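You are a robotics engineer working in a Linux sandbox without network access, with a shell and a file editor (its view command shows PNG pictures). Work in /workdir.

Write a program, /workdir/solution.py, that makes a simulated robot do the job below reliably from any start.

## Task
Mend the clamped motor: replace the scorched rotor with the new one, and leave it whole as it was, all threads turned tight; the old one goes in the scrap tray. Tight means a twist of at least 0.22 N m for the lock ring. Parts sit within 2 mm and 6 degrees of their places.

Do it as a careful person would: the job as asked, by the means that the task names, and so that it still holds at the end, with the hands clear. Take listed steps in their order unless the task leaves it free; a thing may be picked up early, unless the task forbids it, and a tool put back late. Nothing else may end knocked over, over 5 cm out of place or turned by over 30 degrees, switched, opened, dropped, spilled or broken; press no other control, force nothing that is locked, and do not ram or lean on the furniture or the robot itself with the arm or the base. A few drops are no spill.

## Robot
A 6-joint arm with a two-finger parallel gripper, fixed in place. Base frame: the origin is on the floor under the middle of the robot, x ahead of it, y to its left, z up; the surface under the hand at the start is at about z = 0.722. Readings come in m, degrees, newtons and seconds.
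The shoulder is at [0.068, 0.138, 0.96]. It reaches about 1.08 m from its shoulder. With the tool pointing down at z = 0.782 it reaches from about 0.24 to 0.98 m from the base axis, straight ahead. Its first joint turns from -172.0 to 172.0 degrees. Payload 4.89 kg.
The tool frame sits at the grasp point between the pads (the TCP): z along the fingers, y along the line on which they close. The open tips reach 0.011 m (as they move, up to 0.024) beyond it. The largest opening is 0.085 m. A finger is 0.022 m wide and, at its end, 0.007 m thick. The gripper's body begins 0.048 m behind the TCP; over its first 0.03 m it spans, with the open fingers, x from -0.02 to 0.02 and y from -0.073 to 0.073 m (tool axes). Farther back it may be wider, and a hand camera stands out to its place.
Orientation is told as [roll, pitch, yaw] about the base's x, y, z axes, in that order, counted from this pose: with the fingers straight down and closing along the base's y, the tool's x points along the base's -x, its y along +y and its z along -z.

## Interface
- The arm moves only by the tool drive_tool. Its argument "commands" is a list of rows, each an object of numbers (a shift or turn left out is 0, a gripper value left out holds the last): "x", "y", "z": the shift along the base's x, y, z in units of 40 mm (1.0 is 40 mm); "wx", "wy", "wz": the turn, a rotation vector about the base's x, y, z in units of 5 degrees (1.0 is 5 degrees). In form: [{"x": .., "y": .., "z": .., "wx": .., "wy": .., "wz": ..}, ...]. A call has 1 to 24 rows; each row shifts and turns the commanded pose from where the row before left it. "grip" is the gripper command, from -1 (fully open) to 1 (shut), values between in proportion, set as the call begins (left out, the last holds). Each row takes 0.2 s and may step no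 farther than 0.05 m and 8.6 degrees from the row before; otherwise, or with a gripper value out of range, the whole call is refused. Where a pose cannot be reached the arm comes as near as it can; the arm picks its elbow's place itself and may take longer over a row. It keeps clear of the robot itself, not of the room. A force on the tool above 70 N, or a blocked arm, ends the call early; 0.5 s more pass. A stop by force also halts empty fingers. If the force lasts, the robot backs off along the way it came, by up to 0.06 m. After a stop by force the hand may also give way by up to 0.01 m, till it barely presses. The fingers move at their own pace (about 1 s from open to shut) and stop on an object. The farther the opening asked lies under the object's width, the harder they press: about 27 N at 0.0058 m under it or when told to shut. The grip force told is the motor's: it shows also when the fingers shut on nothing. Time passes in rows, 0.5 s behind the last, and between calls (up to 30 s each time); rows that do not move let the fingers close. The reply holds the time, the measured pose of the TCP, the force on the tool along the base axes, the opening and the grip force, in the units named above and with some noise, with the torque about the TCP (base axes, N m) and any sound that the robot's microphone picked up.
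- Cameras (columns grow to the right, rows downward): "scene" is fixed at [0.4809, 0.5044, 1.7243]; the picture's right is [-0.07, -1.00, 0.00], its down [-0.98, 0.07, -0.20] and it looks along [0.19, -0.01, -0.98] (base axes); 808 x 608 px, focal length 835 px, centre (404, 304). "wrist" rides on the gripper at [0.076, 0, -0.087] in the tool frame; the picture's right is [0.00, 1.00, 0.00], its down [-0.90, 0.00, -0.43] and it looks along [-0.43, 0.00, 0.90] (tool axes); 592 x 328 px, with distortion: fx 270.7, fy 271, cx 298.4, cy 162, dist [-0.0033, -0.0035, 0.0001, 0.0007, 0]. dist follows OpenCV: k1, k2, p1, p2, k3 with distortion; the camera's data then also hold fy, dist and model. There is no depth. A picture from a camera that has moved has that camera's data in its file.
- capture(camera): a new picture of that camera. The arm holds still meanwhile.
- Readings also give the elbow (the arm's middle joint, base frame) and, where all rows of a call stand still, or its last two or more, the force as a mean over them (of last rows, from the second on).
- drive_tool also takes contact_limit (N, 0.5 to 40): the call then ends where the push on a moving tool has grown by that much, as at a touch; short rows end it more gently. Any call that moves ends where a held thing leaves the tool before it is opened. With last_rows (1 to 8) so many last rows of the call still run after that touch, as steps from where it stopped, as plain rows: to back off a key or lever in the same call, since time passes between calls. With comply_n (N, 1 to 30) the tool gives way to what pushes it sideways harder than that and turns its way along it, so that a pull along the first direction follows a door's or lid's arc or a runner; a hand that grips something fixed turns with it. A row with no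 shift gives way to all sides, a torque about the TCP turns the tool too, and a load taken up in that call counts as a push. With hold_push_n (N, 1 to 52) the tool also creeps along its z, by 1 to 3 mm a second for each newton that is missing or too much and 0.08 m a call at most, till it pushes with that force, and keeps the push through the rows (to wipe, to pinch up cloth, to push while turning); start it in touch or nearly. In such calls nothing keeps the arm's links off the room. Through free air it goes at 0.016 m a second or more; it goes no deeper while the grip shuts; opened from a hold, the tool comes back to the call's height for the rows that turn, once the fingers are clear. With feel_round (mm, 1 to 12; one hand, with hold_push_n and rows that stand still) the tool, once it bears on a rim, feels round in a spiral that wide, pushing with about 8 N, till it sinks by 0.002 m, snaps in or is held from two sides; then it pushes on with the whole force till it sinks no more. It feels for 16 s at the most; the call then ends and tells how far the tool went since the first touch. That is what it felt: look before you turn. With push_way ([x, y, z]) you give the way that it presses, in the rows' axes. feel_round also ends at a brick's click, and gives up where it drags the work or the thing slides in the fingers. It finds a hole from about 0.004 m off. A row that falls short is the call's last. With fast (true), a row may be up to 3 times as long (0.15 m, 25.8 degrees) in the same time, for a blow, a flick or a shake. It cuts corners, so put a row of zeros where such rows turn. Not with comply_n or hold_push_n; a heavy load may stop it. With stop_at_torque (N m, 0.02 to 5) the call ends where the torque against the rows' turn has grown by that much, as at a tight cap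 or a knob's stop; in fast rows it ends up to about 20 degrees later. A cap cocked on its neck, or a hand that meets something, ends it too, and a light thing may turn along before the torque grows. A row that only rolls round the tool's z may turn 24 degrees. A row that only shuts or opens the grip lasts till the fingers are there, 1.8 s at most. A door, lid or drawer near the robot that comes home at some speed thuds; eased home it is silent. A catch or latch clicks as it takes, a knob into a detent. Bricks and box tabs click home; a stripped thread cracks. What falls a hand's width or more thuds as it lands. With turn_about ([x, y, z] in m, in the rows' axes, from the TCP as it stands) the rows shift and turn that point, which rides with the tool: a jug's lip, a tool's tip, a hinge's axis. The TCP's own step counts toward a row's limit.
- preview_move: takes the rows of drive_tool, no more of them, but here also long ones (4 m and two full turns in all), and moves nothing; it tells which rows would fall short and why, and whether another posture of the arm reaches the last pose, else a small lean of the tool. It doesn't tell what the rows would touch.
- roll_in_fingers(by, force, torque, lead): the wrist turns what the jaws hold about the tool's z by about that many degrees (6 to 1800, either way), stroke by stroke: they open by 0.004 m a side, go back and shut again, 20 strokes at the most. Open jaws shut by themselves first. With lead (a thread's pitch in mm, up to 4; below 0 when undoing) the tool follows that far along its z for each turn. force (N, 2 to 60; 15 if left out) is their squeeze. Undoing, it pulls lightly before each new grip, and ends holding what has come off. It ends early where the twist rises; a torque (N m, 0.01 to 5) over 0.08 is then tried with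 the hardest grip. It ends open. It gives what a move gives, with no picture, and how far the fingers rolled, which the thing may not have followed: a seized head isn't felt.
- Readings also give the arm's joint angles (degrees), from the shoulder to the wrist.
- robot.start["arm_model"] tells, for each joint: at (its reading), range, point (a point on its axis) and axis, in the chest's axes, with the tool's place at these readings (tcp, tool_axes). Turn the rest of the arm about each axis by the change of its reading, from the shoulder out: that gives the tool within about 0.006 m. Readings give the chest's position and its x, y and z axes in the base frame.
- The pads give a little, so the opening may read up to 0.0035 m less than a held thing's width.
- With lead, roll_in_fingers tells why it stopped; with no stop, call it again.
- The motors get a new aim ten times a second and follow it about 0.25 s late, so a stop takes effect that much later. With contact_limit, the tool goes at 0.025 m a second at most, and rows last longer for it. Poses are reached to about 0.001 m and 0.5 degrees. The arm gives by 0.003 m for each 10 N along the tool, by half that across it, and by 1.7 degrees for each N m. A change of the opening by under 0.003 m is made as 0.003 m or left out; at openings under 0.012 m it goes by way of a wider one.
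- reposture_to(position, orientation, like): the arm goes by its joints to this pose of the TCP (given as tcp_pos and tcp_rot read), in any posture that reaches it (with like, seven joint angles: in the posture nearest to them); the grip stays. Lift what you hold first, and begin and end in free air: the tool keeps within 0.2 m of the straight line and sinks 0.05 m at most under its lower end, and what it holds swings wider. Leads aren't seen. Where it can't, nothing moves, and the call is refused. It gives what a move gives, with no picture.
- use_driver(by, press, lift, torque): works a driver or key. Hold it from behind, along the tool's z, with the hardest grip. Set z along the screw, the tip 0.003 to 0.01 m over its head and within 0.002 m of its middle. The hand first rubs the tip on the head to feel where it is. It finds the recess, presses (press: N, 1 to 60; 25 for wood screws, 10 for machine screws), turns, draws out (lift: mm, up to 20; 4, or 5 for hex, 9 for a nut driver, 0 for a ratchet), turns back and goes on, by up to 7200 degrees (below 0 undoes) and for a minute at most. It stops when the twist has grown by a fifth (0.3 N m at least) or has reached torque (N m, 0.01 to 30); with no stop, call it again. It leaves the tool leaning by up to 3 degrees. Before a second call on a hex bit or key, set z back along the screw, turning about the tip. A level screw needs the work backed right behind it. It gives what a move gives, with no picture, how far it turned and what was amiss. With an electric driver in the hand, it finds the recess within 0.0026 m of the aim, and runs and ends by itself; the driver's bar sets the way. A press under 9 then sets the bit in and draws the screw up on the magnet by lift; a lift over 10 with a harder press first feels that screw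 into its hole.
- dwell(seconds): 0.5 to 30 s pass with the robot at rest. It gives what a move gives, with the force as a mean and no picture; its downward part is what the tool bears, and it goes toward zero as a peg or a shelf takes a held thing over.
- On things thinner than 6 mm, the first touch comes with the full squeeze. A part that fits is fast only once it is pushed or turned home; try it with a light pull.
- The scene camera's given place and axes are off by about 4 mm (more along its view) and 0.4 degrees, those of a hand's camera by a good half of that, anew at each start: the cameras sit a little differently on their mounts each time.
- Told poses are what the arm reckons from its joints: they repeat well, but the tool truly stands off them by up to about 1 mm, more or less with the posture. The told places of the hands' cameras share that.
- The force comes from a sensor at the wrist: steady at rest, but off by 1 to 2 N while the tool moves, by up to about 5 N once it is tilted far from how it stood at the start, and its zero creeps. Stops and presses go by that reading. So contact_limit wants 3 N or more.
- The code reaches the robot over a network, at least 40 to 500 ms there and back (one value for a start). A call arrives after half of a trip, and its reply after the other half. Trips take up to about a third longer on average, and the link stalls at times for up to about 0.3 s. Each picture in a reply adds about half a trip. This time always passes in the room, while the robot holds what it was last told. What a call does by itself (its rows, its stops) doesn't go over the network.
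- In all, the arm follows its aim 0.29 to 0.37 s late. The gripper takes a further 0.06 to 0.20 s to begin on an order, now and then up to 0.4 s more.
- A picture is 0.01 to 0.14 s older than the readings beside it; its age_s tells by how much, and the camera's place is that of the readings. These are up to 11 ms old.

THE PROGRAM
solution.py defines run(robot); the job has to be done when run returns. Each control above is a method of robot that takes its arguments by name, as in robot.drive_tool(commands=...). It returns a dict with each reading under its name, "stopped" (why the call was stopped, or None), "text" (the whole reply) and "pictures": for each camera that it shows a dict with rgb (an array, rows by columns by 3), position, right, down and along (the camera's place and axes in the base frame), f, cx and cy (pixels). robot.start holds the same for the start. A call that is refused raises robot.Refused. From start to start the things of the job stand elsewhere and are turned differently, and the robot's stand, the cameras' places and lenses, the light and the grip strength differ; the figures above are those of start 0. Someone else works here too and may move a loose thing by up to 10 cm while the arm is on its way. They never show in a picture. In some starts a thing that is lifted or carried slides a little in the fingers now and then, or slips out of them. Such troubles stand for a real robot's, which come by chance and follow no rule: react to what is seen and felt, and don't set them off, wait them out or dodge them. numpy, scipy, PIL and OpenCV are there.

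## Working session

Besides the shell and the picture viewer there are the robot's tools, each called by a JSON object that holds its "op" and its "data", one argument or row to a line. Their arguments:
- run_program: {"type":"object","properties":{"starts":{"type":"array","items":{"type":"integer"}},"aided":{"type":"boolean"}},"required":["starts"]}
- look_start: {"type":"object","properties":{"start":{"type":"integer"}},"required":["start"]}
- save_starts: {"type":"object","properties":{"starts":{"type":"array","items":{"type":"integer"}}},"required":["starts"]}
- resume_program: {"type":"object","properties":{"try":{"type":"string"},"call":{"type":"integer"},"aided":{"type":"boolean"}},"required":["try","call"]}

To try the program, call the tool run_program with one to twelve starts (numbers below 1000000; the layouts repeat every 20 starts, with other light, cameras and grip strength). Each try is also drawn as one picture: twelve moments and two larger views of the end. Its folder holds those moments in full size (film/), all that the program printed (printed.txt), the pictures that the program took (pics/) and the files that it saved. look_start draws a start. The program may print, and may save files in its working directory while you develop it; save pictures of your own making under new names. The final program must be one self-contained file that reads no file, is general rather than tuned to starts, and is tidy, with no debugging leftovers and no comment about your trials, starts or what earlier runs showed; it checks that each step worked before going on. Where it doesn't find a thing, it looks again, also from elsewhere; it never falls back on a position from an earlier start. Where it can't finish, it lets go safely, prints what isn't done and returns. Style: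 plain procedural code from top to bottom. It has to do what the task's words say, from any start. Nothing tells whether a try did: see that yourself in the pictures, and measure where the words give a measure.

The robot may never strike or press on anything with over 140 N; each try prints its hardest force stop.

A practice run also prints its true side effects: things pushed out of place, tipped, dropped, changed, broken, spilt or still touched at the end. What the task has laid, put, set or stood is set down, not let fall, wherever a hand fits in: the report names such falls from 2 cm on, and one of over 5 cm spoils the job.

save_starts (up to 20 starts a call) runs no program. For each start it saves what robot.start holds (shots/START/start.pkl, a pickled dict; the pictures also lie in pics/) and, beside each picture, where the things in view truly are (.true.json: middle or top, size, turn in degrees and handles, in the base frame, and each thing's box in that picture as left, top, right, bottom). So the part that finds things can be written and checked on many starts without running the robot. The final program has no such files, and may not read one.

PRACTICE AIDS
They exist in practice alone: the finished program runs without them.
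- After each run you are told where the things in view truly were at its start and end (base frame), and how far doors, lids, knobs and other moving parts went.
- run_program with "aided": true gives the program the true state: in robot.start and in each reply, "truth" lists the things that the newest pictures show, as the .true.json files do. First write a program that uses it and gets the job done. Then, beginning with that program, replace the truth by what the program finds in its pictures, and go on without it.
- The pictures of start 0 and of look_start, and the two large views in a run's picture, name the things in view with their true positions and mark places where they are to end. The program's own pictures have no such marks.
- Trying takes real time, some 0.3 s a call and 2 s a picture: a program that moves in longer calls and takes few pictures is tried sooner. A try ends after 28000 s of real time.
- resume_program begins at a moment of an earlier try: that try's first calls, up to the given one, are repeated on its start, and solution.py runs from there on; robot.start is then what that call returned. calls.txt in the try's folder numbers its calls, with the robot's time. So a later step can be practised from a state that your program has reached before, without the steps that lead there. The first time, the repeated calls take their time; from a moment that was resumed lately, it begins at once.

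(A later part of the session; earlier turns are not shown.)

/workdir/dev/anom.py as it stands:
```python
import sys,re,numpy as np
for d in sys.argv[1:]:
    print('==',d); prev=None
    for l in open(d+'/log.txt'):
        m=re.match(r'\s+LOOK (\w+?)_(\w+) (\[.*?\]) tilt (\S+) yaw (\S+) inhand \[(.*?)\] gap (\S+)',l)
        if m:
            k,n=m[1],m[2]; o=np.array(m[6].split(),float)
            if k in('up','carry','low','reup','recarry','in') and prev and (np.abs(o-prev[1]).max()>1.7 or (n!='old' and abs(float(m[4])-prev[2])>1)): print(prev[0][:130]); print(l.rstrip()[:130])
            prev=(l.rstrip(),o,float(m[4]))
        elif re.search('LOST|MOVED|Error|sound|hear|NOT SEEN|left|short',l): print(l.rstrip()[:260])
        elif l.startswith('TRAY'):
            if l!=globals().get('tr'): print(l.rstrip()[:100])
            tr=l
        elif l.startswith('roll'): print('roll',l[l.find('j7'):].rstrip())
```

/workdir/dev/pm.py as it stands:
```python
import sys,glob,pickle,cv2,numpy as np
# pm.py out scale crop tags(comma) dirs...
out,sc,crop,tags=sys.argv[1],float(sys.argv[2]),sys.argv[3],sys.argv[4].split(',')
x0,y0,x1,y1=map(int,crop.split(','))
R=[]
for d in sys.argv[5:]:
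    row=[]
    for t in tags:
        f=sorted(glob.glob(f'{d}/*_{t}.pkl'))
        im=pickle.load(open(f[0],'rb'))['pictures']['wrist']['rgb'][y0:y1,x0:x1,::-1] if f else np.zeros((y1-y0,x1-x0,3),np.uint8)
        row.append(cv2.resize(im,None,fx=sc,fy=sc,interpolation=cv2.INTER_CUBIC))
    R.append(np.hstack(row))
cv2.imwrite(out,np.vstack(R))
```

{"op": "run_program", "data": {
  "starts": [22,23,24,26,28,30,31,32,35,37,38,39],
  "aided": true
}}

```text
start 22: the program ran to its end; ended at 428 s after 199 calls; force stops 0; side effects: none; picture: runs/016_start22/film.png
truly, at the start (base frame, m): new rotor middle [0.715, 0.115, 0.778], turned -90.0 degrees; end bell middle [0.635, 0.25, 0.812], turned -90.0 degrees; lock ring middle [0.635, 0.25, 0.799], turned -90.0 degrees; scorched rotor middle [0.635, 0.25, 0.784], turned -90.0 degrees; scrap tray top [0.68, 0.382, 0.726], turned -109.0 degrees; spur retainer middle [0.61, -0.067, 0.729], turned -90.0 degrees; small red bearing middle [0.58, -0.125, 0.726], turned -90.0 degrees; large blue bearing middle [0.64, -0.125, 0.726], turned -90.0 degrees; gearbox cover middle [0.72, -0.115, 0.737], turned -90.0 degrees; scrap tray middle [0.68, 0.382, 0.734], turned -109.0 degrees; small red bearing middle [0.58, -0.183, 0.726], turned -90.0 degrees; large blue bearing middle [0.64, -0.183, 0.726], turned -90.0 degrees
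truly, at the end (base frame, m): new rotor middle [0.635, 0.25, 0.784], turned -90.0 degrees; end bell middle [0.635, 0.25, 0.812], turned -112.0 degrees; lock ring middle [0.635, 0.25, 0.799], turned -121.0 degrees; scorched rotor middle [0.681, 0.388, 0.736], turned 72.0 degrees; scrap tray top [0.68, 0.381, 0.726], turned -108.0 degrees; scrap tray middle [0.68, 0.381, 0.734], turned -108.0 degrees; motor leaflet middle [0.926, 0.216, 0.855], turned -91.0 degrees; spur retainer middle [0.61, -0.067, 0.729], turned -90.0 degrees; gearbox cover middle [0.72, -0.115, 0.737], turned -90.0 degrees; large blue bearing middle [0.64, -0.125, 0.726], turned -90.0 degrees; small red bearing middle [0.58, -0.125, 0.726], turned -90.0 degrees

start 23: the program ran to its end; ended at 443 s after 204 calls; force stops 0; side effects: none; picture: runs/016_start23/film.png
truly, at the start (base frame, m): new rotor middle [0.765, 0.215, 0.778], turned -90.0 degrees; end bell middle [0.685, 0.35, 0.812], turned -90.0 degrees; lock ring middle [0.685, 0.35, 0.799], turned -90.0 degrees; scorched rotor middle [0.685, 0.35, 0.784], turned -90.0 degrees; scrap tray top [0.737, 0.515, 0.726], turned -81.0 degrees; small red bearing middle [0.63, -0.083, 0.726], turned -90.0 degrees; small red bearing middle [0.63, -0.025, 0.726], turned -90.0 degrees; large blue bearing middle [0.69, -0.083, 0.726], turned -90.0 degrees; large blue bearing middle [0.69, -0.025, 0.726], turned -90.0 degrees; spur retainer middle [0.66, 0.033, 0.729], turned -90.0 degrees; gearbox cover middle [0.77, -0.015, 0.737], turned -90.0 degrees
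truly, at the end (base frame, m): new rotor middle [0.685, 0.35, 0.784], turned -90.0 degrees; end bell middle [0.685, 0.35, 0.812], turned -126.0 degrees; lock ring middle [0.685, 0.35, 0.799], turned 110.0 degrees; scorched rotor middle [0.739, 0.507, 0.736], turned 96.0 degrees; scrap tray top [0.737, 0.516, 0.726], turned -81.0 degrees; scrap tray middle [0.737, 0.516, 0.734], turned -81.0 degrees; motor leaflet middle [0.995, 0.381, 0.855], turned -96.0 degrees; spur retainer middle [0.66, 0.033, 0.729], turned -90.0 degrees; gearbox cover middle [0.77, -0.015, 0.737], turned -90.0 degrees; large blue bearing middle [0.69, -0.025, 0.726], turned -90.0 degrees; small red bearing middle [0.63, -0.025, 0.726], turned -90.0 degrees

start 24: the program ran to its end; ended at 426 s after 203 calls; force stops 0; side effects: none; picture: runs/016_start24/film.png
truly, at the start (base frame, m): new rotor middle [0.765, 0.215, 0.778], turned -90.0 degrees; end bell middle [0.685, 0.35, 0.812], turned -90.0 degrees; lock ring middle [0.685, 0.35, 0.799], turned -90.0 degrees; scorched rotor middle [0.685, 0.35, 0.784], turned -90.0 degrees; scrap tray top [0.736, 0.538, 0.726], turned -115.0 degrees
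truly, at the end (base frame, m): new rotor middle [0.685, 0.35, 0.784], turned -90.0 degrees; end bell middle [0.685, 0.35, 0.812], turned -92.0 degrees; lock ring middle [0.685, 0.35, 0.799], turned 116.0 degrees; scorched rotor middle [0.737, 0.535, 0.736], turned 64.0 degrees; scrap tray top [0.736, 0.538, 0.726], turned -115.0 degrees; scrap tray middle [0.736, 0.538, 0.734], turned -115.0 degrees; motor leaflet middle [0.965, 0.416, 0.855], turned -82.0 degrees; gearbox cover middle [0.77, -0.015, 0.737], turned -90.0 degrees

start 26: the program ran to its end; ended at 425 s after 201 calls; force stops 0; side effects: none; picture: runs/016_start26/film.png
truly, at the start (base frame, m): new rotor middle [0.765, 0.215, 0.778], turned -90.0 degrees; end bell middle [0.685, 0.35, 0.812], turned -90.0 degrees; lock ring middle [0.685, 0.35, 0.799], turned -90.0 degrees; scrap tray top [0.746, 0.504, 0.726], turned -99.0 degrees
truly, at the end (base frame, m): new rotor middle [0.685, 0.35, 0.784], turned -90.0 degrees; end bell middle [0.685, 0.35, 0.812], turned -90.0 degrees; lock ring middle [0.685, 0.35, 0.799], turned -118.0 degrees; scorched rotor middle [0.747, 0.511, 0.736], turned 82.0 degrees; scrap tray top [0.746, 0.504, 0.726], turned -98.0 degrees; scrap tray middle [0.746, 0.504, 0.734], turned -98.0 degrees; motor leaflet middle [0.978, 0.254, 0.855], turned -81.0 degrees; spur retainer middle [0.66, 0.033, 0.729], turned -90.0 degrees; large blue bearing middle [0.69, -0.025, 0.726], turned -90.0 degrees; small red bearing middle [0.63, -0.025, 0.726], turned -90.0 degrees

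start 28: the program ran to its end; ended at 137 s after 27 calls; force stops 0; side effects: none; picture: runs/016_start28/film.png
truly, at the start (base frame, m): new rotor middle [0.715, 0.265, 0.778], turned -90.0 degrees; end bell middle [0.635, 0.4, 0.812], turned -90.0 degrees; lock ring middle [0.635, 0.4, 0.799], turned -90.0 degrees; scorched rotor middle [0.635, 0.4, 0.784], turned -90.0 degrees; scrap tray top [0.699, 0.522, 0.726], turned -114.0 degrees; spur retainer middle [0.61, 0.083, 0.729], turned -90.0 degrees; small red bearing middle [0.58, 0.025, 0.726], turned -90.0 degrees; large blue bearing middle [0.64, 0.025, 0.726], turned -90.0 degrees; small red bearing middle [0.58, -0.033, 0.726], turned -90.0 degrees; gearbox cover middle [0.72, 0.035, 0.737], turned -90.0 degrees; large blue bearing middle [0.64, -0.033, 0.726], turned -90.0 degrees
truly, at the end (base frame, m): new rotor middle [0.715, 0.265, 0.778], turned -90.0 degrees; end bell middle [0.635, 0.4, 0.812], turned -90.0 degrees; lock ring middle [0.534, 0.649, 0.729], turned 20.0 degrees; scorched rotor middle [0.635, 0.4, 0.784], turned -90.0 degrees; scrap tray top [0.699, 0.522, 0.726], turned -114.0 degrees; scrap tray middle [0.699, 0.522, 0.734], turned -114.0 degrees; spur retainer middle [0.61, 0.083, 0.729], turned -90.0 degrees; motor leaflet middle [0.927, 0.361, 0.855], turned -100.0 degrees

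start 30: the program ran to its end; ended at 434 s after 204 calls; force stops 0; side effects: none; picture: runs/016_start30/film.png
truly, at the start (base frame, m): new rotor middle [0.865, 0.165, 0.778], turned -90.0 degrees; end bell middle [0.785, 0.3, 0.812], turned -90.0 degrees; lock ring middle [0.785, 0.3, 0.799], turned -90.0 degrees; scorched rotor middle [0.785, 0.3, 0.784], turned -90.0 degrees; scrap tray top [0.746, 0.441, 0.726], turned -69.0 degrees
truly, at the end (base frame, m): new rotor middle [0.785, 0.3, 0.784], turned -90.0 degrees; end bell middle [0.785, 0.3, 0.812], turned -90.0 degrees; lock ring middle [0.785, 0.3, 0.799], turned -107.0 degrees; scorched rotor middle [0.749, 0.432, 0.736], turned 93.0 degrees; scrap tray top [0.746, 0.44, 0.726], turned -69.0 degrees; scrap tray middle [0.746, 0.44, 0.734], turned -69.0 degrees; motor leaflet middle [1.055, 0.392, 0.855], turned -92.0 degrees; spur retainer middle [0.76, -0.017, 0.729], turned -90.0 degrees; gearbox cover middle [0.87, -0.065, 0.737], turned -90.0 degrees; large blue bearing middle [0.79, -0.075, 0.726], turned -90.0 degrees; small red bearing middle [0.73, -0.075, 0.726], turned -90.0 degrees

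start 31: the program ran to its end; ended at 415 s after 203 calls; force stops 0; side effects: none; picture: runs/016_start31/film.png
truly, at the start (base frame, m): new rotor middle [0.715, 0.315, 0.778], turned -90.0 degrees; end bell middle [0.635, 0.45, 0.812], turned -90.0 degrees; lock ring middle [0.635, 0.45, 0.799], turned -90.0 degrees; scrap tray top [0.604, 0.59, 0.726], turned -91.0 degrees; small red bearing middle [0.58, 0.017, 0.726], turned -90.0 degrees; small red bearing middle [0.58, 0.075, 0.726], turned -90.0 degrees; large blue bearing middle [0.64, 0.017, 0.726], turned -90.0 degrees; large blue bearing middle [0.64, 0.075, 0.726], turned -90.0 degrees; spur retainer middle [0.61, 0.133, 0.729], turned -90.0 degrees; gearbox cover middle [0.72, 0.085, 0.737], turned -90.0 degrees; gearbox case middle [0.775, -0.121, 0.747], turned -90.0 degrees
truly, at the end (base frame, m): new rotor middle [0.635, 0.45, 0.784], turned -90.0 degrees; end bell middle [0.635, 0.45, 0.812], turned -90.0 degrees; lock ring middle [0.635, 0.45, 0.799], turned -111.0 degrees; scorched rotor middle [0.602, 0.584, 0.736], turned 88.0 degrees; scrap tray top [0.604, 0.591, 0.726], turned -91.0 degrees; scrap tray middle [0.604, 0.591, 0.734], turned -91.0 degrees; motor leaflet middle [0.894, 0.531, 0.855], turned -87.0 degrees; spur retainer middle [0.61, 0.133, 0.729], turned -90.0 degrees; gearbox cover middle [0.72, 0.085, 0.737], turned -90.0 degrees; large blue bearing middle [0.64, 0.075, 0.726], turned -90.0 degrees; small red bearing middle [0.58, 0.075, 0.726], turned -90.0 degrees

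start 32: the program ran to its end; ended at 307 s after 141 calls; force stops 0; side effects: none; picture: runs/016_start32/film.png
truly, at the start (base frame, m): new rotor middle [0.765, 0.265, 0.778], turned -90.0 degrees; end bell middle [0.685, 0.4, 0.812], turned -90.0 degrees; lock ring middle [0.685, 0.4, 0.799], turned -90.0 degrees; scrap tray top [0.698, 0.59, 0.726], turned -66.0 degrees; small red bearing middle [0.63, -0.033, 0.726], turned -90.0 degrees; small red bearing middle [0.63, 0.025, 0.726], turned -90.0 degrees; spur retainer middle [0.66, 0.083, 0.729], turned -90.0 degrees; large blue bearing middle [0.69, -0.033, 0.726], turned -90.0 degrees; large blue bearing middle [0.69, 0.025, 0.726], turned -90.0 degrees; gearbox cover middle [0.77, 0.035, 0.737], turned -90.0 degrees
truly, at the end (base frame, m): new rotor middle [0.685, 0.4, 0.784], turned -90.0 degrees; rotor spacer middle [0.423, 0.38, 0.726], turned -110.0 degrees; sensor ring middle [0.481, 0.39, 0.726], turned -89.0 degrees; end bell middle [0.561, 0.3, 0.734], turned -89.0 degrees; lock ring middle [0.56, 0.39, 0.729], turned -90.0 degrees; scorched rotor middle [0.702, 0.589, 0.736], turned 105.0 degrees; scrap tray top [0.698, 0.59, 0.726], turned -66.0 degrees; scrap tray middle [0.698, 0.59, 0.734], turned -66.0 degrees; motor leaflet middle [0.953, 0.394, 0.855], turned -92.0 degrees; spur retainer middle [0.66, 0.083, 0.729], turned -90.0 degrees; gearbox cover middle [0.77, 0.035, 0.737], turned -90.0 degrees; large blue bearing middle [0.69, 0.025, 0.726], turned -90.0 degrees; small red bearing middle [0.63, 0.025, 0.726], turned -90.0 degrees

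start 35: the program ran to its end; ended at 434 s after 202 calls; force stops 0; side effects: none; picture: runs/016_start35/film.png
truly, at the start (base frame, m): new rotor middle [0.715, 0.215, 0.778], turned -90.0 degrees; end bell middle [0.635, 0.35, 0.812], turned -90.0 degrees; lock ring middle [0.635, 0.35, 0.799], turned -90.0 degrees; scorched rotor middle [0.635, 0.35, 0.784], turned -90.0 degrees; scrap tray top [0.576, 0.48, 0.726], turned -100.0 degrees; scrap tray middle [0.576, 0.48, 0.734], turned -100.0 degrees
truly, at the end (base frame, m): new rotor middle [0.635, 0.35, 0.784], turned -90.0 degrees; end bell middle [0.635, 0.35, 0.812], turned -90.0 degrees; lock ring middle [0.635, 0.35, 0.799], turned -126.0 degrees; scorched rotor middle [0.578, 0.486, 0.736], turned 81.0 degrees; scrap tray middle [0.576, 0.48, 0.734], turned -100.0 degrees; motor leaflet middle [0.916, 0.323, 0.855], turned -90.0 degrees; spur retainer middle [0.61, 0.033, 0.729], turned -90.0 degrees; gearbox cover middle [0.72, -0.015, 0.737], turned -90.0 degrees; large blue bearing middle [0.64, -0.025, 0.726], turned -90.0 degrees

start 37: the program ran to its end; ended at 458 s after 202 calls; force stops 0; side effects: none; picture: runs/016_start37/film.png
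truly, at the start (base frame, m): new rotor middle [0.865, 0.165, 0.778], turned -90.0 degrees; end bell middle [0.785, 0.3, 0.812], turned -90.0 degrees; lock ring middle [0.785, 0.3, 0.799], turned -90.0 degrees; scorched rotor middle [0.785, 0.3, 0.784], turned -90.0 degrees; scrap tray top [0.82, 0.461, 0.726], turned -77.0 degrees; small red bearing middle [0.73, -0.075, 0.726], turned -90.0 degrees; small red bearing middle [0.73, -0.133, 0.726], turned -90.0 degrees; spur retainer middle [0.76, -0.017, 0.729], turned -90.0 degrees; large blue bearing middle [0.79, -0.075, 0.726], turned -90.0 degrees; large blue bearing middle [0.79, -0.133, 0.726], turned -90.0 degrees; gearbox cover middle [0.87, -0.065, 0.737], turned -90.0 degrees
truly, at the end (base frame, m): new rotor middle [0.785, 0.3, 0.784], turned -90.0 degrees; end bell middle [0.785, 0.3, 0.812], turned -90.0 degrees; lock ring middle [0.785, 0.3, 0.799], turned -102.0 degrees; scorched rotor middle [0.823, 0.454, 0.736], turned 94.0 degrees; scrap tray top [0.82, 0.462, 0.726], turned -77.0 degrees; scrap tray middle [0.82, 0.462, 0.734], turned -77.0 degrees; motor leaflet middle [1.039, 0.231, 0.855], turned -89.0 degrees; spur retainer middle [0.76, -0.017, 0.729], turned -90.0 degrees; gearbox cover middle [0.87, -0.065, 0.737], turned -90.0 degrees; large blue bearing middle [0.79, -0.075, 0.726], turned -90.0 degrees; small red bearing middle [0.73, -0.075, 0.726], turned -90.0 degrees

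start 38: the program ran to its end; ended at 493 s after 203 calls; force stops 0; side effects: none; picture: runs/016_start38/film.png
truly, at the start (base frame, m): new rotor middle [0.715, 0.215, 0.778], turned -90.0 degrees; end bell middle [0.635, 0.35, 0.812], turned -90.0 degrees; lock ring middle [0.635, 0.35, 0.799], turned -90.0 degrees; scorched rotor middle [0.635, 0.35, 0.784], turned -90.0 degrees; scrap tray top [0.715, 0.503, 0.726], turned -89.0 degrees
truly, at the end (base frame, m): new rotor middle [0.635, 0.35, 0.784], turned -90.0 degrees; end bell middle [0.635, 0.35, 0.812], turned -90.0 degrees; lock ring middle [0.635, 0.35, 0.799], turned -128.0 degrees; scorched rotor middle [0.714, 0.496, 0.736], turned 90.0 degrees; scrap tray top [0.715, 0.503, 0.726], turned -89.0 degrees; scrap tray middle [0.715, 0.503, 0.734], turned -89.0 degrees; motor leaflet middle [0.916, 0.357, 0.855], turned -86.0 degrees; spur retainer middle [0.61, 0.033, 0.729], turned -90.0 degrees; gearbox cover middle [0.72, -0.015, 0.737], turned -90.0 degrees

start 39: the program ran to its end; ended at 492 s after 202 calls; force stops 0; side effects: none; picture: runs/016_start39/film.png
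truly, at the start (base frame, m): new rotor middle [0.765, 0.115, 0.778], turned -90.0 degrees; end bell middle [0.685, 0.25, 0.812], turned -90.0 degrees; lock ring middle [0.685, 0.25, 0.799], turned -90.0 degrees; scorched rotor middle [0.685, 0.25, 0.784], turned -90.0 degrees; scrap tray top [0.734, 0.384, 0.726], turned -93.0 degrees; scrap tray middle [0.734, 0.384, 0.734], turned -93.0 degrees; spur retainer middle [0.66, -0.067, 0.729], turned -90.0 degrees
truly, at the end (base frame, m): new rotor middle [0.685, 0.25, 0.784], turned -90.0 degrees; end bell middle [0.685, 0.25, 0.812], turned -90.0 degrees; lock ring middle [0.685, 0.25, 0.799], turned -97.0 degrees; scorched rotor middle [0.736, 0.385, 0.736], turned 84.0 degrees; scrap tray top [0.734, 0.385, 0.726], turned -93.0 degrees; scrap tray middle [0.734, 0.385, 0.734], turned -93.0 degrees; motor leaflet middle [0.976, 0.247, 0.855], turned -83.0 degrees; gearbox cover middle [0.77, -0.115, 0.737], turned -90.0 degrees
```

```bash
cd /workdir; python3 dev/anom.py runs/016_start* | grep -v '^roll\|^TRAY' | cut -c1-200; grep -h -B3 -A8 LOST runs/016_start28/log.txt runs/016_start32/log.txt | cut -c1-230
```

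```text
== runs/016_start22
  LOOK carry_bell [0.509, 0.2, 0.867] tilt 0 yaw -90.0 inhand [ 0.2  0.3 17.5] gap 0.0371
  LOOK low_bell [0.509, 0.2, 0.734] tilt 0 yaw -112.0 inhand [ 1.6 -0.3 30.4] gap 0.0371
== runs/016_start23
== runs/016_start24
  LOOK up_old [0.685, 0.349, 0.884] tilt 1 yaw -90.0 inhand [23.7 -0.5 36.2] gap 0.016
  LOOK carry_old [0.735, 0.537, 0.893] tilt 90 yaw 64.0 inhand [24.3  1.3 36.3] gap 0.016
== runs/016_start26
== runs/016_start28
go t=133.0 [0.5228, 0.4358, 0.885] [-0.1, 0.0, 15.7] F [-0.2, -0.4, 0.2] T [0.06, -0.04, -0.01] gap 0.0109 0.9 j7 15.5 ['heard: thud', 'stopped in row 21: the held thing left the tool; the command']
  LOOK up_lock [0.635, 0.4, 0.868] tilt 1 yaw 79.0 inhand [ 0.4  0.1 16.7] gap 0.0522
  LOOK carry_lock [0.537, 0.647, 0.732] tilt 174 yaw 9.0 inhand [-70.8 199.7 152.7] gap 0.0109
  LOOK carry_lock [0.537, 0.647, 0.732] tilt 174 yaw 9.0 inhand [-70.8 199.7 152.7] gap 0.0109
  LOOK low_lock [0.534, 0.649, 0.729] tilt 180 yaw 20.0 inhand [-79.9 194.9  26.1] gap 0.0
LOST lock
== runs/016_start30
  LOOK up_lock [0.785, 0.3, 0.868] tilt 0 yaw 69.0 inhand [ 2.3  0.4 17.1] gap 0.052
  LOOK carry_lock [0.66, 0.289, 0.867] tilt 1 yaw -90.0 inhand [ 0.1 -0.7 17.4] gap 0.052
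== runs/016_start31
== runs/016_start32
  LOOK regrip_spacer [0.423, 0.38, 0.726] tilt 0 yaw -110.0 inhand [56.9 80.2 22.3] gap 0.0
  LOOK reup_spacer [0.423, 0.38, 0.726] tilt 0 yaw -110.0 inhand [ 56.2  80.7 158.3] gap 0.0
  LOOK reup_spacer [0.423, 0.38, 0.726] tilt 0 yaw -110.0 inhand [ 56.2  80.7 158.3] gap 0.0
  LOOK recarry_spacer [0.423, 0.38, 0.726] tilt 0 yaw -110.0 inhand [261.9 -19.6 141.9] gap 0.0
LOST spacer
== runs/016_start35
  LOOK up_lock [0.635, 0.35, 0.869] tilt 1 yaw 80.0 inhand [ 1.1  0.6 16.8] gap 0.052
  LOOK carry_lock [0.511, 0.338, 0.868] tilt 1 yaw -90.0 inhand [-0.4 -1.1 17.3] gap 0.052
== runs/016_start37
== runs/016_start38
== runs/016_start39
  LOOK carry_lock [0.537, 0.647, 0.732] tilt 174 yaw 9.0 inhand [-70.8 199.7 152.7] gap 0.0109
go t=134.8 [0.5099, 0.4398, 0.7556] [-0.1, 0.1, 15.7] F [0.0, -0.3, 0.5] T [0.06, 0.0, 0.01] gap 0.0 18.8 j7 16.4 
  LOOK low_lock [0.534, 0.649, 0.729] tilt 180 yaw 20.0 inhand [-79.9 194.9  26.1] gap 0.0
LOST lock
go t=136.5 [0.5101, 0.4398, 0.9005] [-0.1, 0.0, 15.7] F [-0.4, 0.1, -0.1] T [-0.02, -0.05, -0.01] gap 0.0 18.5 j7 16.4 
  LOOK lost [0.534, 0.649, 0.729] tilt 180 yaw 20.0 inhand [-79.6 195.2 171.2] gap 0.0
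   T lock ring [0.534, 0.649, 0.729] 20.0 180 [0.722, 0.737]
--
go t=302.4 [0.6856, 0.4005, 0.8847] [-0.2, 0.2, 0.1] F [0.6, -0.4, 0.3] T [0.06, 0.09, 0.0] gap 0.0 31.1 j7 22.1 
go t=304.0 [0.6849, 0.4003, 0.8679] [-0.1, 0.0, 0.1] F [0.3, 0.7, 0.0] T [-0.08, 0.06, 0.01] gap 0.0 31.0 j7 22.1 
  LOOK recarry_spacer [0.423, 0.38, 0.726] tilt 0 yaw -110.0 inhand [261.9 -19.6 141.9] gap 0.0
LOST spacer
go t=306.3 [0.6846, 0.4003, 0.9498] [-0.1, 0.0, 0.1] F [0.8, -0.3, -0.5] T [0.04, 0.12, -0.02] gap 0.0 30.9 j7 22.1 
  LOOK lost [0.423, 0.38, 0.726] tilt 0 yaw -110.0 inhand [261.6 -19.5 223.8] gap 0.0
   T rotor spacer [0.423, 0.38, 0.726] -110.0 0 [0.722, 0.73]
```

```bash
cd /workdir && grep -A9 'LOOK carry_bell' runs/016_start22/log.txt | cut -c1-200; echo; grep -B3 -A8 'LOOK far_spacer' runs/016_start32/log.txt | cut -c1-200;  grep 'LOOK parked_spacer' runs/016_start32/log.txt; echo; grep -B4 -A2 'LOOK up_lock' runs/016_start28/log.txt | cut -c1-260; grep -h 'LOOK \(grip\|up\|carry\|low\)_old' runs/016_start*/log.txt | awk '{print $2,$7,$11,$12,$13,$14}' | paste - - - - | cut -c1-170; grep -h 'grip 0.0000' runs/016_start*/log.txt | awk 'NR%9==1{print $(NF-2)}' | xargs; python3 dev/pm.py v.png 1 0,0,592,328 low_bell runs/016_start22; python3 dev/pm.py a.png 1 0,0,592,328 lost runs/016_start28;  python3 dev/pm.py b.png 1 0,0,592,328 near_spacer,regrip_spacer runs/016_start32; python3 -c "
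import cv2,numpy as np
cv2.imwrite('v.png',np.vstack([np.hstack([cv2.imread('v.png'),cv2.imread('a.png')]),cv2.imread('b.png')]))"
```

```text
  LOOK carry_bell [0.509, 0.2, 0.867] tilt 0 yaw -90.0 inhand [ 0.2  0.3 17.5] gap 0.0371
go t=151.8 [0.5106, 0.2003, 0.7644] [0.0, 0.0, 0.1] F [-0.7, 0.0, 4.6] T [-0.02, 0.04, -0.01] gap 0.0371 25.2 j7 8.1 
  LOOK low_bell [0.509, 0.2, 0.734] tilt 0 yaw -112.0 inhand [ 1.6 -0.3 30.4] gap 0.0371
down t=153.1 [0.5106, 0.2003, 0.7643] [0.0, 0.0, 0.1] F [0.2, 0.1, 0.9] T [0.0, -0.02, -0.01] gap 0.0371 27.9 j7 8.1 ['stopped in row 2: the force on the tool changed by as much a']
grip 0.0510 t=154.5 [0.5106, 0.2003, 0.7643] [0.0, 0.0, 0.1] F [0.15, 0.44, 0.31] T [-0.05, 0.04, -0.02] gap 0.0513 0.1 j7 8.1 
by t=155.4 [0.5105, 0.2, 0.7989] [0.0, 0.0, 0.0] F [-0.4, 0.8, -0.4] T [-0.11, -0.06, -0.03] gap 0.0513 0.2 j7 8.1 
  LOOK parked_bell [0.509, 0.2, 0.734] tilt 0 yaw -112.0 inhand [ 1.5  0.  64.9] gap 0.0513
go t=157.0 [0.5091, 0.1995, 0.8854] [0.0, -0.1, 0.0] F [0.0, 0.6, -0.2] T [-0.07, 0.0, -0.03] gap 0.0513 0.1 j7 8.1 
go t=158.7 [0.6353, 0.2498, 0.8801] [-0.1, 0.2, 0.1] F [-0.1, 1.1, -0.4] T [-0.15, -0.03, -0.02] gap 0.0513 0.0 j7 11.1 
grip 0.0460 t=159.9 [0.635, 0.2496, 0.88] [-0.1, 0.1, 0.0] F [-0.25, 1.04, -0.18] T [-0.18, -0.01, -0.03] gap 0.0461 0.1 j7 11.1 

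  LOOK done_new [0.685, 0.4, 0.784] tilt 0 yaw -90.0 inhand [-0.2  0.2 71.2] gap 0.0301
go t=287.3 [0.6849, 0.3998, 0.885] [-0.1, 0.0, 0.1] F [-0.4, -0.1, 0.0] T [0.03, -0.03, -0.02] gap 0.0301 0.1 j7 22.1 
go t=289.5 [0.4792, 0.2996, 0.8847] [0.0, -0.2, 0.1] F [0.3, 0.4, -0.6] T [-0.03, 0.07, -0.01] gap 0.0301 0.0 j7 20.4 
  LOOK far_spacer [0.48, 0.3, 0.726] tilt 0 yaw -111.0 inhand [ -0.2   0.4 158.7] gap 0.0301
grip 0.0280 t=291.8 [0.4796, 0.2998, 0.8848] [-0.1, 0.0, 0.1] F [0.19, 0.4, -0.25] T [-0.01, 0.03, -0.01] gap 0.0267 0.1 j7 20.4 
go t=293.4 [0.4805, 0.3, 0.7826] [-0.1, 0.1, 0.1] F [-0.3, 0.0, 0.4] T [0.01, -0.03, 0.01] gap 0.0267 0.1 j7 20.4 
  LOOK near_spacer [0.48, 0.3, 0.726] tilt 0 yaw -111.0 inhand [ 0.4  0.1 56.6] gap 0.0267
go t=295.9 [0.48, 0.2999, 0.7484] [-0.1, 0.0, 0.1] F [0.3, -0.4, -0.3] T [0.08, 0.07, 0.0] gap 0.0267 0.1 j7 20.4 
grip 0.0000 t=297.5 [0.48, 0.2999, 0.7484] [-0.1, 0.0, 0.1] F [0.12, -0.24, -0.07] T [0.06, 0.01, 0.0] gap 0.0 30.8 j7 20.4 
  LOOK regrip_spacer [0.423, 0.38, 0.726] tilt 0 yaw -110.0 inhand [56.9 80.2 22.3] gap 0.0
go t=299.7 [0.4791, 0.2997, 0.8845] [-0.1, -0.1, 0.1] F [0.5, 0.3, 0.4] T [-0.02, 0.1, -0.01] gap 0.0 30.9 j7 20.4 
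  LOOK reup_spacer [0.423, 0.38, 0.726] tilt 0 yaw -110.0 inhand [ 56.2  80.7 158.3] gap 0.0
  LOOK parked_spacer [0.48, 0.3, 0.726] tilt 0 yaw -111.0 inhand [-0.1  0.1 55.8] gap 0.0276

roll {'by': -1800, 'force': 30, 'lead': -1.0} t=91.2 [0.6352, 0.4, 0.8177] [-0.5, -0.7, 179.8] F [-0.11, -0.52, 0.02] T [0.06, -0.01, -0.01] gap 0.0651 0.1 j7 -156.2 ['fingers rolled: -900.0', 'strokes: 6']
roll {'by': -1800, 'force': 30, 'lead': -1.0} t=124.8 [0.6352, 0.4002, 0.8242] [0.5, -0.7, 169.7] F [-0.3, -0.5, -0.2] T [0.09, -0.06, -0.03] gap 0.0522 32.2 j7 -145.9 ['fingers rolled: -350.0', 'strokes: 3', 'stopped: it has come off its thread and is still h
  LOOK grip_lock [0.635, 0.4, 0.808] tilt 2 yaw 79.0 inhand [ 0.   0.1 16.2] gap 0.0522
go t=128.0 [0.6347, 0.4002, 0.8847] [0.2, -0.3, 169.7] F [-0.2, -0.7, 0.0] T [0.11, -0.03, -0.03] gap 0.0522 32.6 j7 -145.9 
  LOOK up_lock [0.635, 0.4, 0.868] tilt 1 yaw 79.0 inhand [ 0.4  0.1 16.7] gap 0.0522
go t=133.0 [0.5228, 0.4358, 0.885] [-0.1, 0.0, 15.7] F [-0.2, -0.4, 0.2] T [0.06, -0.04, -0.01] gap 0.0109 0.9 j7 15.5 ['heard: thud', 'stopped in row 21: the held thing left the tool; the command']
  LOOK carry_lock [0.537, 0.647, 0.732] tilt 174 yaw 9.0 inhand [-70.8 199.7 152.7] gap 0.0109
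grip_old 0 [23.2 0.6 36.2] gap	up_old 0 [23.1 0.3 36.2] gap	carry_old 90 [22.7 0.5 36.6] gap	low_old 90 [22.5 -0.3 35.9] gap
grip_old 1 [23.6 -0.4 36.7] gap	up_old 1 [23.9 -0. 36.3] gap	carry_old 90 [23.5 1.7 36.9] gap	low_old 90 [23.7 1.1 36.4] gap
grip_old 1 [23.3 -0.8 36.1] gap	up_old 1 [23.7 -0.5 36.2] gap	carry_old 90 [24.3 1.3 36.3] gap	low_old 90 [23.9 1. 36.2] gap
grip_old 1 [23.5 0.3 36.7] gap	up_old 1 [24. -0.2 36.8] gap	carry_old 90 [22.6 0.3 37.2] gap	low_old 90 [23.2 0.5 37. ]
grip_old 1 [22.9 -0.6 36.9] gap	up_old 1 [22.6 0.4 36.8] gap	carry_old 90 [22.7 0.1 36.1] gap	low_old 90 [22.8 1.1 36.6] gap
grip_old 0 [22.8 0.3 35.4] gap	up_old 0 [23. 0.1 35.7] gap	carry_old 90 [22.3 -0.4 35. ]	low_old 90 [22.3 -0.5 35.4] gap
grip_old 0 [24.3 0.3 36.5] gap	up_old 0 [23.3 0.1 36.9] gap	carry_old 90 [24.2 -0. 36.4] gap	low_old 90 [23.5 0.8 37.2] gap
grip_old 1 [24. -0. 36.3] gap	up_old 1 [23.1 -0.3 36.1] gap	carry_old 90 [24.4 1.4 36.4] gap	low_old 90 [24.5 0.8 36.1] gap
grip_old 0 [23.1 -0. 36.1] gap	up_old 0 [23.1 0.1 36.2] gap	carry_old 90 [23.4 -0.3 35.8] gap	low_old 90 [22.8 -0.1 36.1] gap
grip_old 0 [23.7 -0.2 36. ]	up_old 0 [23.3 -0.2 36.1] gap	carry_old 90 [21.7 -0.3 37. ]	low_old 90 [21.8 -0.1 36.1] gap
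grip_old 0 [23.1 -0.4 36.4] gap	up_old 1 [23.3 -0.2 36.9] gap	carry_old 88 [21.8 0.5 36.9] gap	low_old 89 [21.5 0.7 37. ]
27.9 33.3 25.6 21.7 33.6 34.1 38.6 41.2 38.3 40.1 42.6
```

View /workdir/v.png

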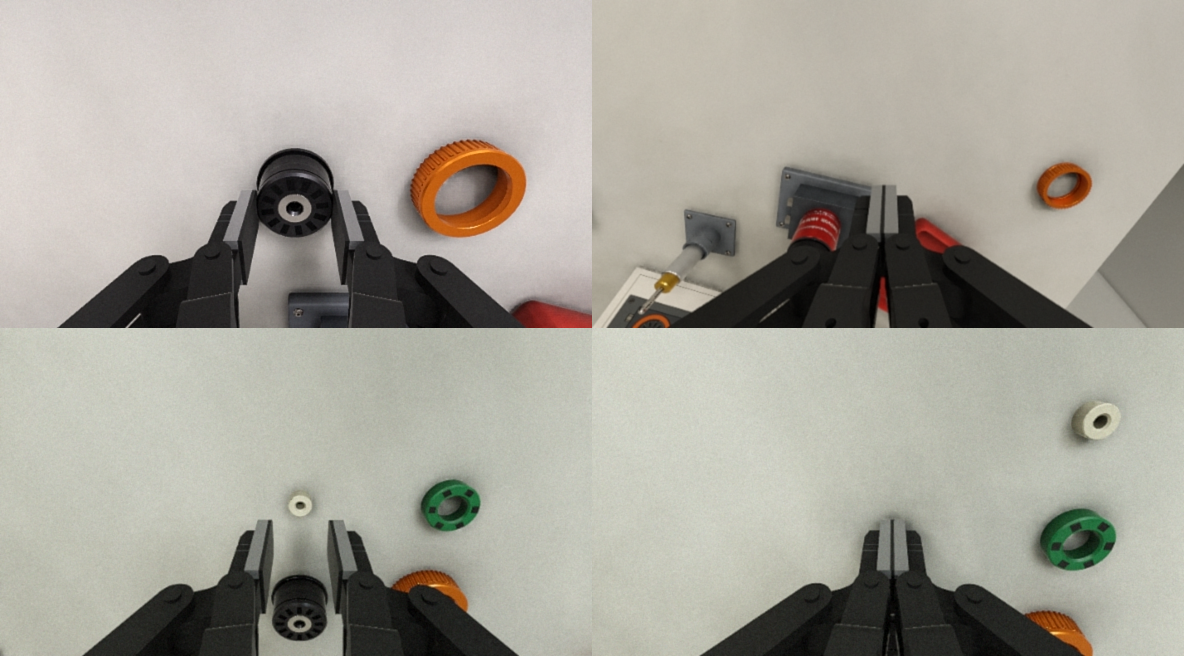

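```bash
cd /workdir && cp solution.py dev/sol_e12.py && cat > solution.py <<'EOF'
import numpy as np
from scipy.spatial.transform import Rotation as Rot
def H(y,p): return Rot.from_euler('yz',[p,y],degrees=True)
def rows(a,b,n):
    out=[]
    for i in range(n):
        s,t=[np.array(a)+(np.array(b)-a)*k/n for k in (i,i+1)]
        w=(H(*t[3:])*H(*s[3:]).inv()).as_rotvec(degrees=True)/5; d=(t-s)[:3]/.04
        out.append(dict(zip(['x','y','z','wx','wy','wz'],map(float,[*d,*w]))))
    return out
def run(robot):
    p=[*robot.start['tcp_pos'],0,0]
    r=robot.preview_move(commands=rows(p,[.6,.4,.9,0,0],3)); print({k:v for k,v in r.items() if k!='truth'})
    r=robot.preview_move(commands=rows(p,[.6,.4,.9,260,0],6)); print({k:v for k,v in r.items() if k!='truth'})
    for xy in [(.42,.3),(.55,.45),(.65,.2),(.85,.6),(.9,.2)]:
        for pitch in (60,45,-30):
            s=''
            for yaw in range(-150,211,30):
                r=robot.preview_move(commands=rows(p,[*xy,.9,yaw,0],6)+rows([*xy,.9,yaw,0],[*xy,.9,yaw,pitch],3)+rows([*xy,.9,yaw,pitch],[*xy,.75,yaw,pitch],2))
                s+=' %d'%yaw if 'short' not in r['text'] else ' -'
            print(xy,pitch,s)
EOF
```

```text
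(no output)
```

{"op": "run_program", "data": {
  "starts": [0],
  "aided": true
}}

```text
start 0: the program ran to its end; ended at 37 s after 197 calls; force stops 0; side effects: none; picture: runs/017_start0/film.png
truly, at the start (base frame, m): new rotor middle [0.765, 0.315, 0.778], turned -90.0 degrees; end bell middle [0.685, 0.45, 0.812], turned -90.0 degrees; lock ring middle [0.685, 0.45, 0.799], turned -90.0 degrees; scorched rotor middle [0.685, 0.45, 0.784], turned -90.0 degrees; scrap tray top [0.729, 0.626, 0.726], turned -105.0 degrees; small red bearing middle [0.63, 0.075, 0.726], turned -90.0 degrees; spur retainer middle [0.66, 0.133, 0.729], turned -90.0 degrees; small red bearing middle [0.63, 0.017, 0.726], turned -90.0 degrees; large blue bearing middle [0.69, 0.075, 0.726], turned -90.0 degrees; large blue bearing middle [0.69, 0.017, 0.726], turned -90.0 degrees; gearbox cover middle [0.77, 0.085, 0.737], turned -90.0 degrees
truly, at the end (base frame, m): new rotor middle [0.765, 0.315, 0.778], turned -90.0 degrees; end bell middle [0.685, 0.45, 0.812], turned -90.0 degrees; lock ring middle [0.685, 0.45, 0.799], turned -90.0 degrees; scorched rotor middle [0.685, 0.45, 0.784], turned -90.0 degrees; scrap tray top [0.729, 0.626, 0.726], turned -105.0 degrees; small red bearing middle [0.63, 0.075, 0.726], turned -90.0 degrees; spur retainer middle [0.66, 0.133, 0.729], turned -90.0 degrees; small red bearing middle [0.63, 0.017, 0.726], turned -90.0 degrees; large blue bearing middle [0.69, 0.075, 0.726], turned -90.0 degrees; large blue bearing middle [0.69, 0.017, 0.726], turned -90.0 degrees; gearbox cover middle [0.77, 0.085, 0.737], turned -90.0 degrees
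{'stopped': None, 'text': 'every row is in reach', 'every row is in reach': '', 'pictures': {}}
{'stopped': None, 'text': 'would fall short: row 5, 6 (row 5: joint 6 at its end (1 is at the shoulder); short by 0.027 m and 22.0 degrees; another posture of the arm reaches the last pose)', 'would fall short': 'row 5, 6 (row 5: joint 6 at its end (1 is at the shoulder); short by 0.027 m and 22.0 degrees; another posture of the arm reaches the last pose)', 'pictures': {}}
(0.42, 0.3) 60  - - -90 -60 -30 0 30 60 90 120 - 180 -
(0.42, 0.3) 45  -150 -120 -90 -60 -30 0 30 60 90 120 150 180 -
(0.42, 0.3) -30  -150 -120 -90 -60 -30 0 30 60 90 120 150 180 -
(0.55, 0.45) 60  - -120 -90 -60 -30 0 30 60 90 120 - 180 -
(0.55, 0.45) 45  - -120 -90 -60 -30 0 30 60 90 120 150 180 -
(0.55, 0.45) -30  - -120 -90 -60 -30 0 30 60 90 120 150 180 -
(0.65, 0.2) 60  -150 -120 -90 -60 -30 0 30 60 90 - 150 180 -
(0.65, 0.2) 45  -150 -120 -90 -60 -30 0 30 60 90 120 150 180 -
(0.65, 0.2) -30  -150 -120 -90 -60 -30 0 30 60 90 120 150 180 -
(0.85, 0.6) 60  - - - - - - - - - - - - -
(0.85, 0.6) 45  - - - - - - - - - - - - -
(0.85, 0.6) -30  - - - - - - - - - - - - -
(0.9, 0.2) 60  -150 -120 -90 - - - - - - - 150 180 -
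(0.9, 0.2) 45  -150 -120 -90 - - - - - - 120 150 180 -
(0.9, 0.2) -30  - - -90 -60 -30 0 30 60 90 120 - - -
```

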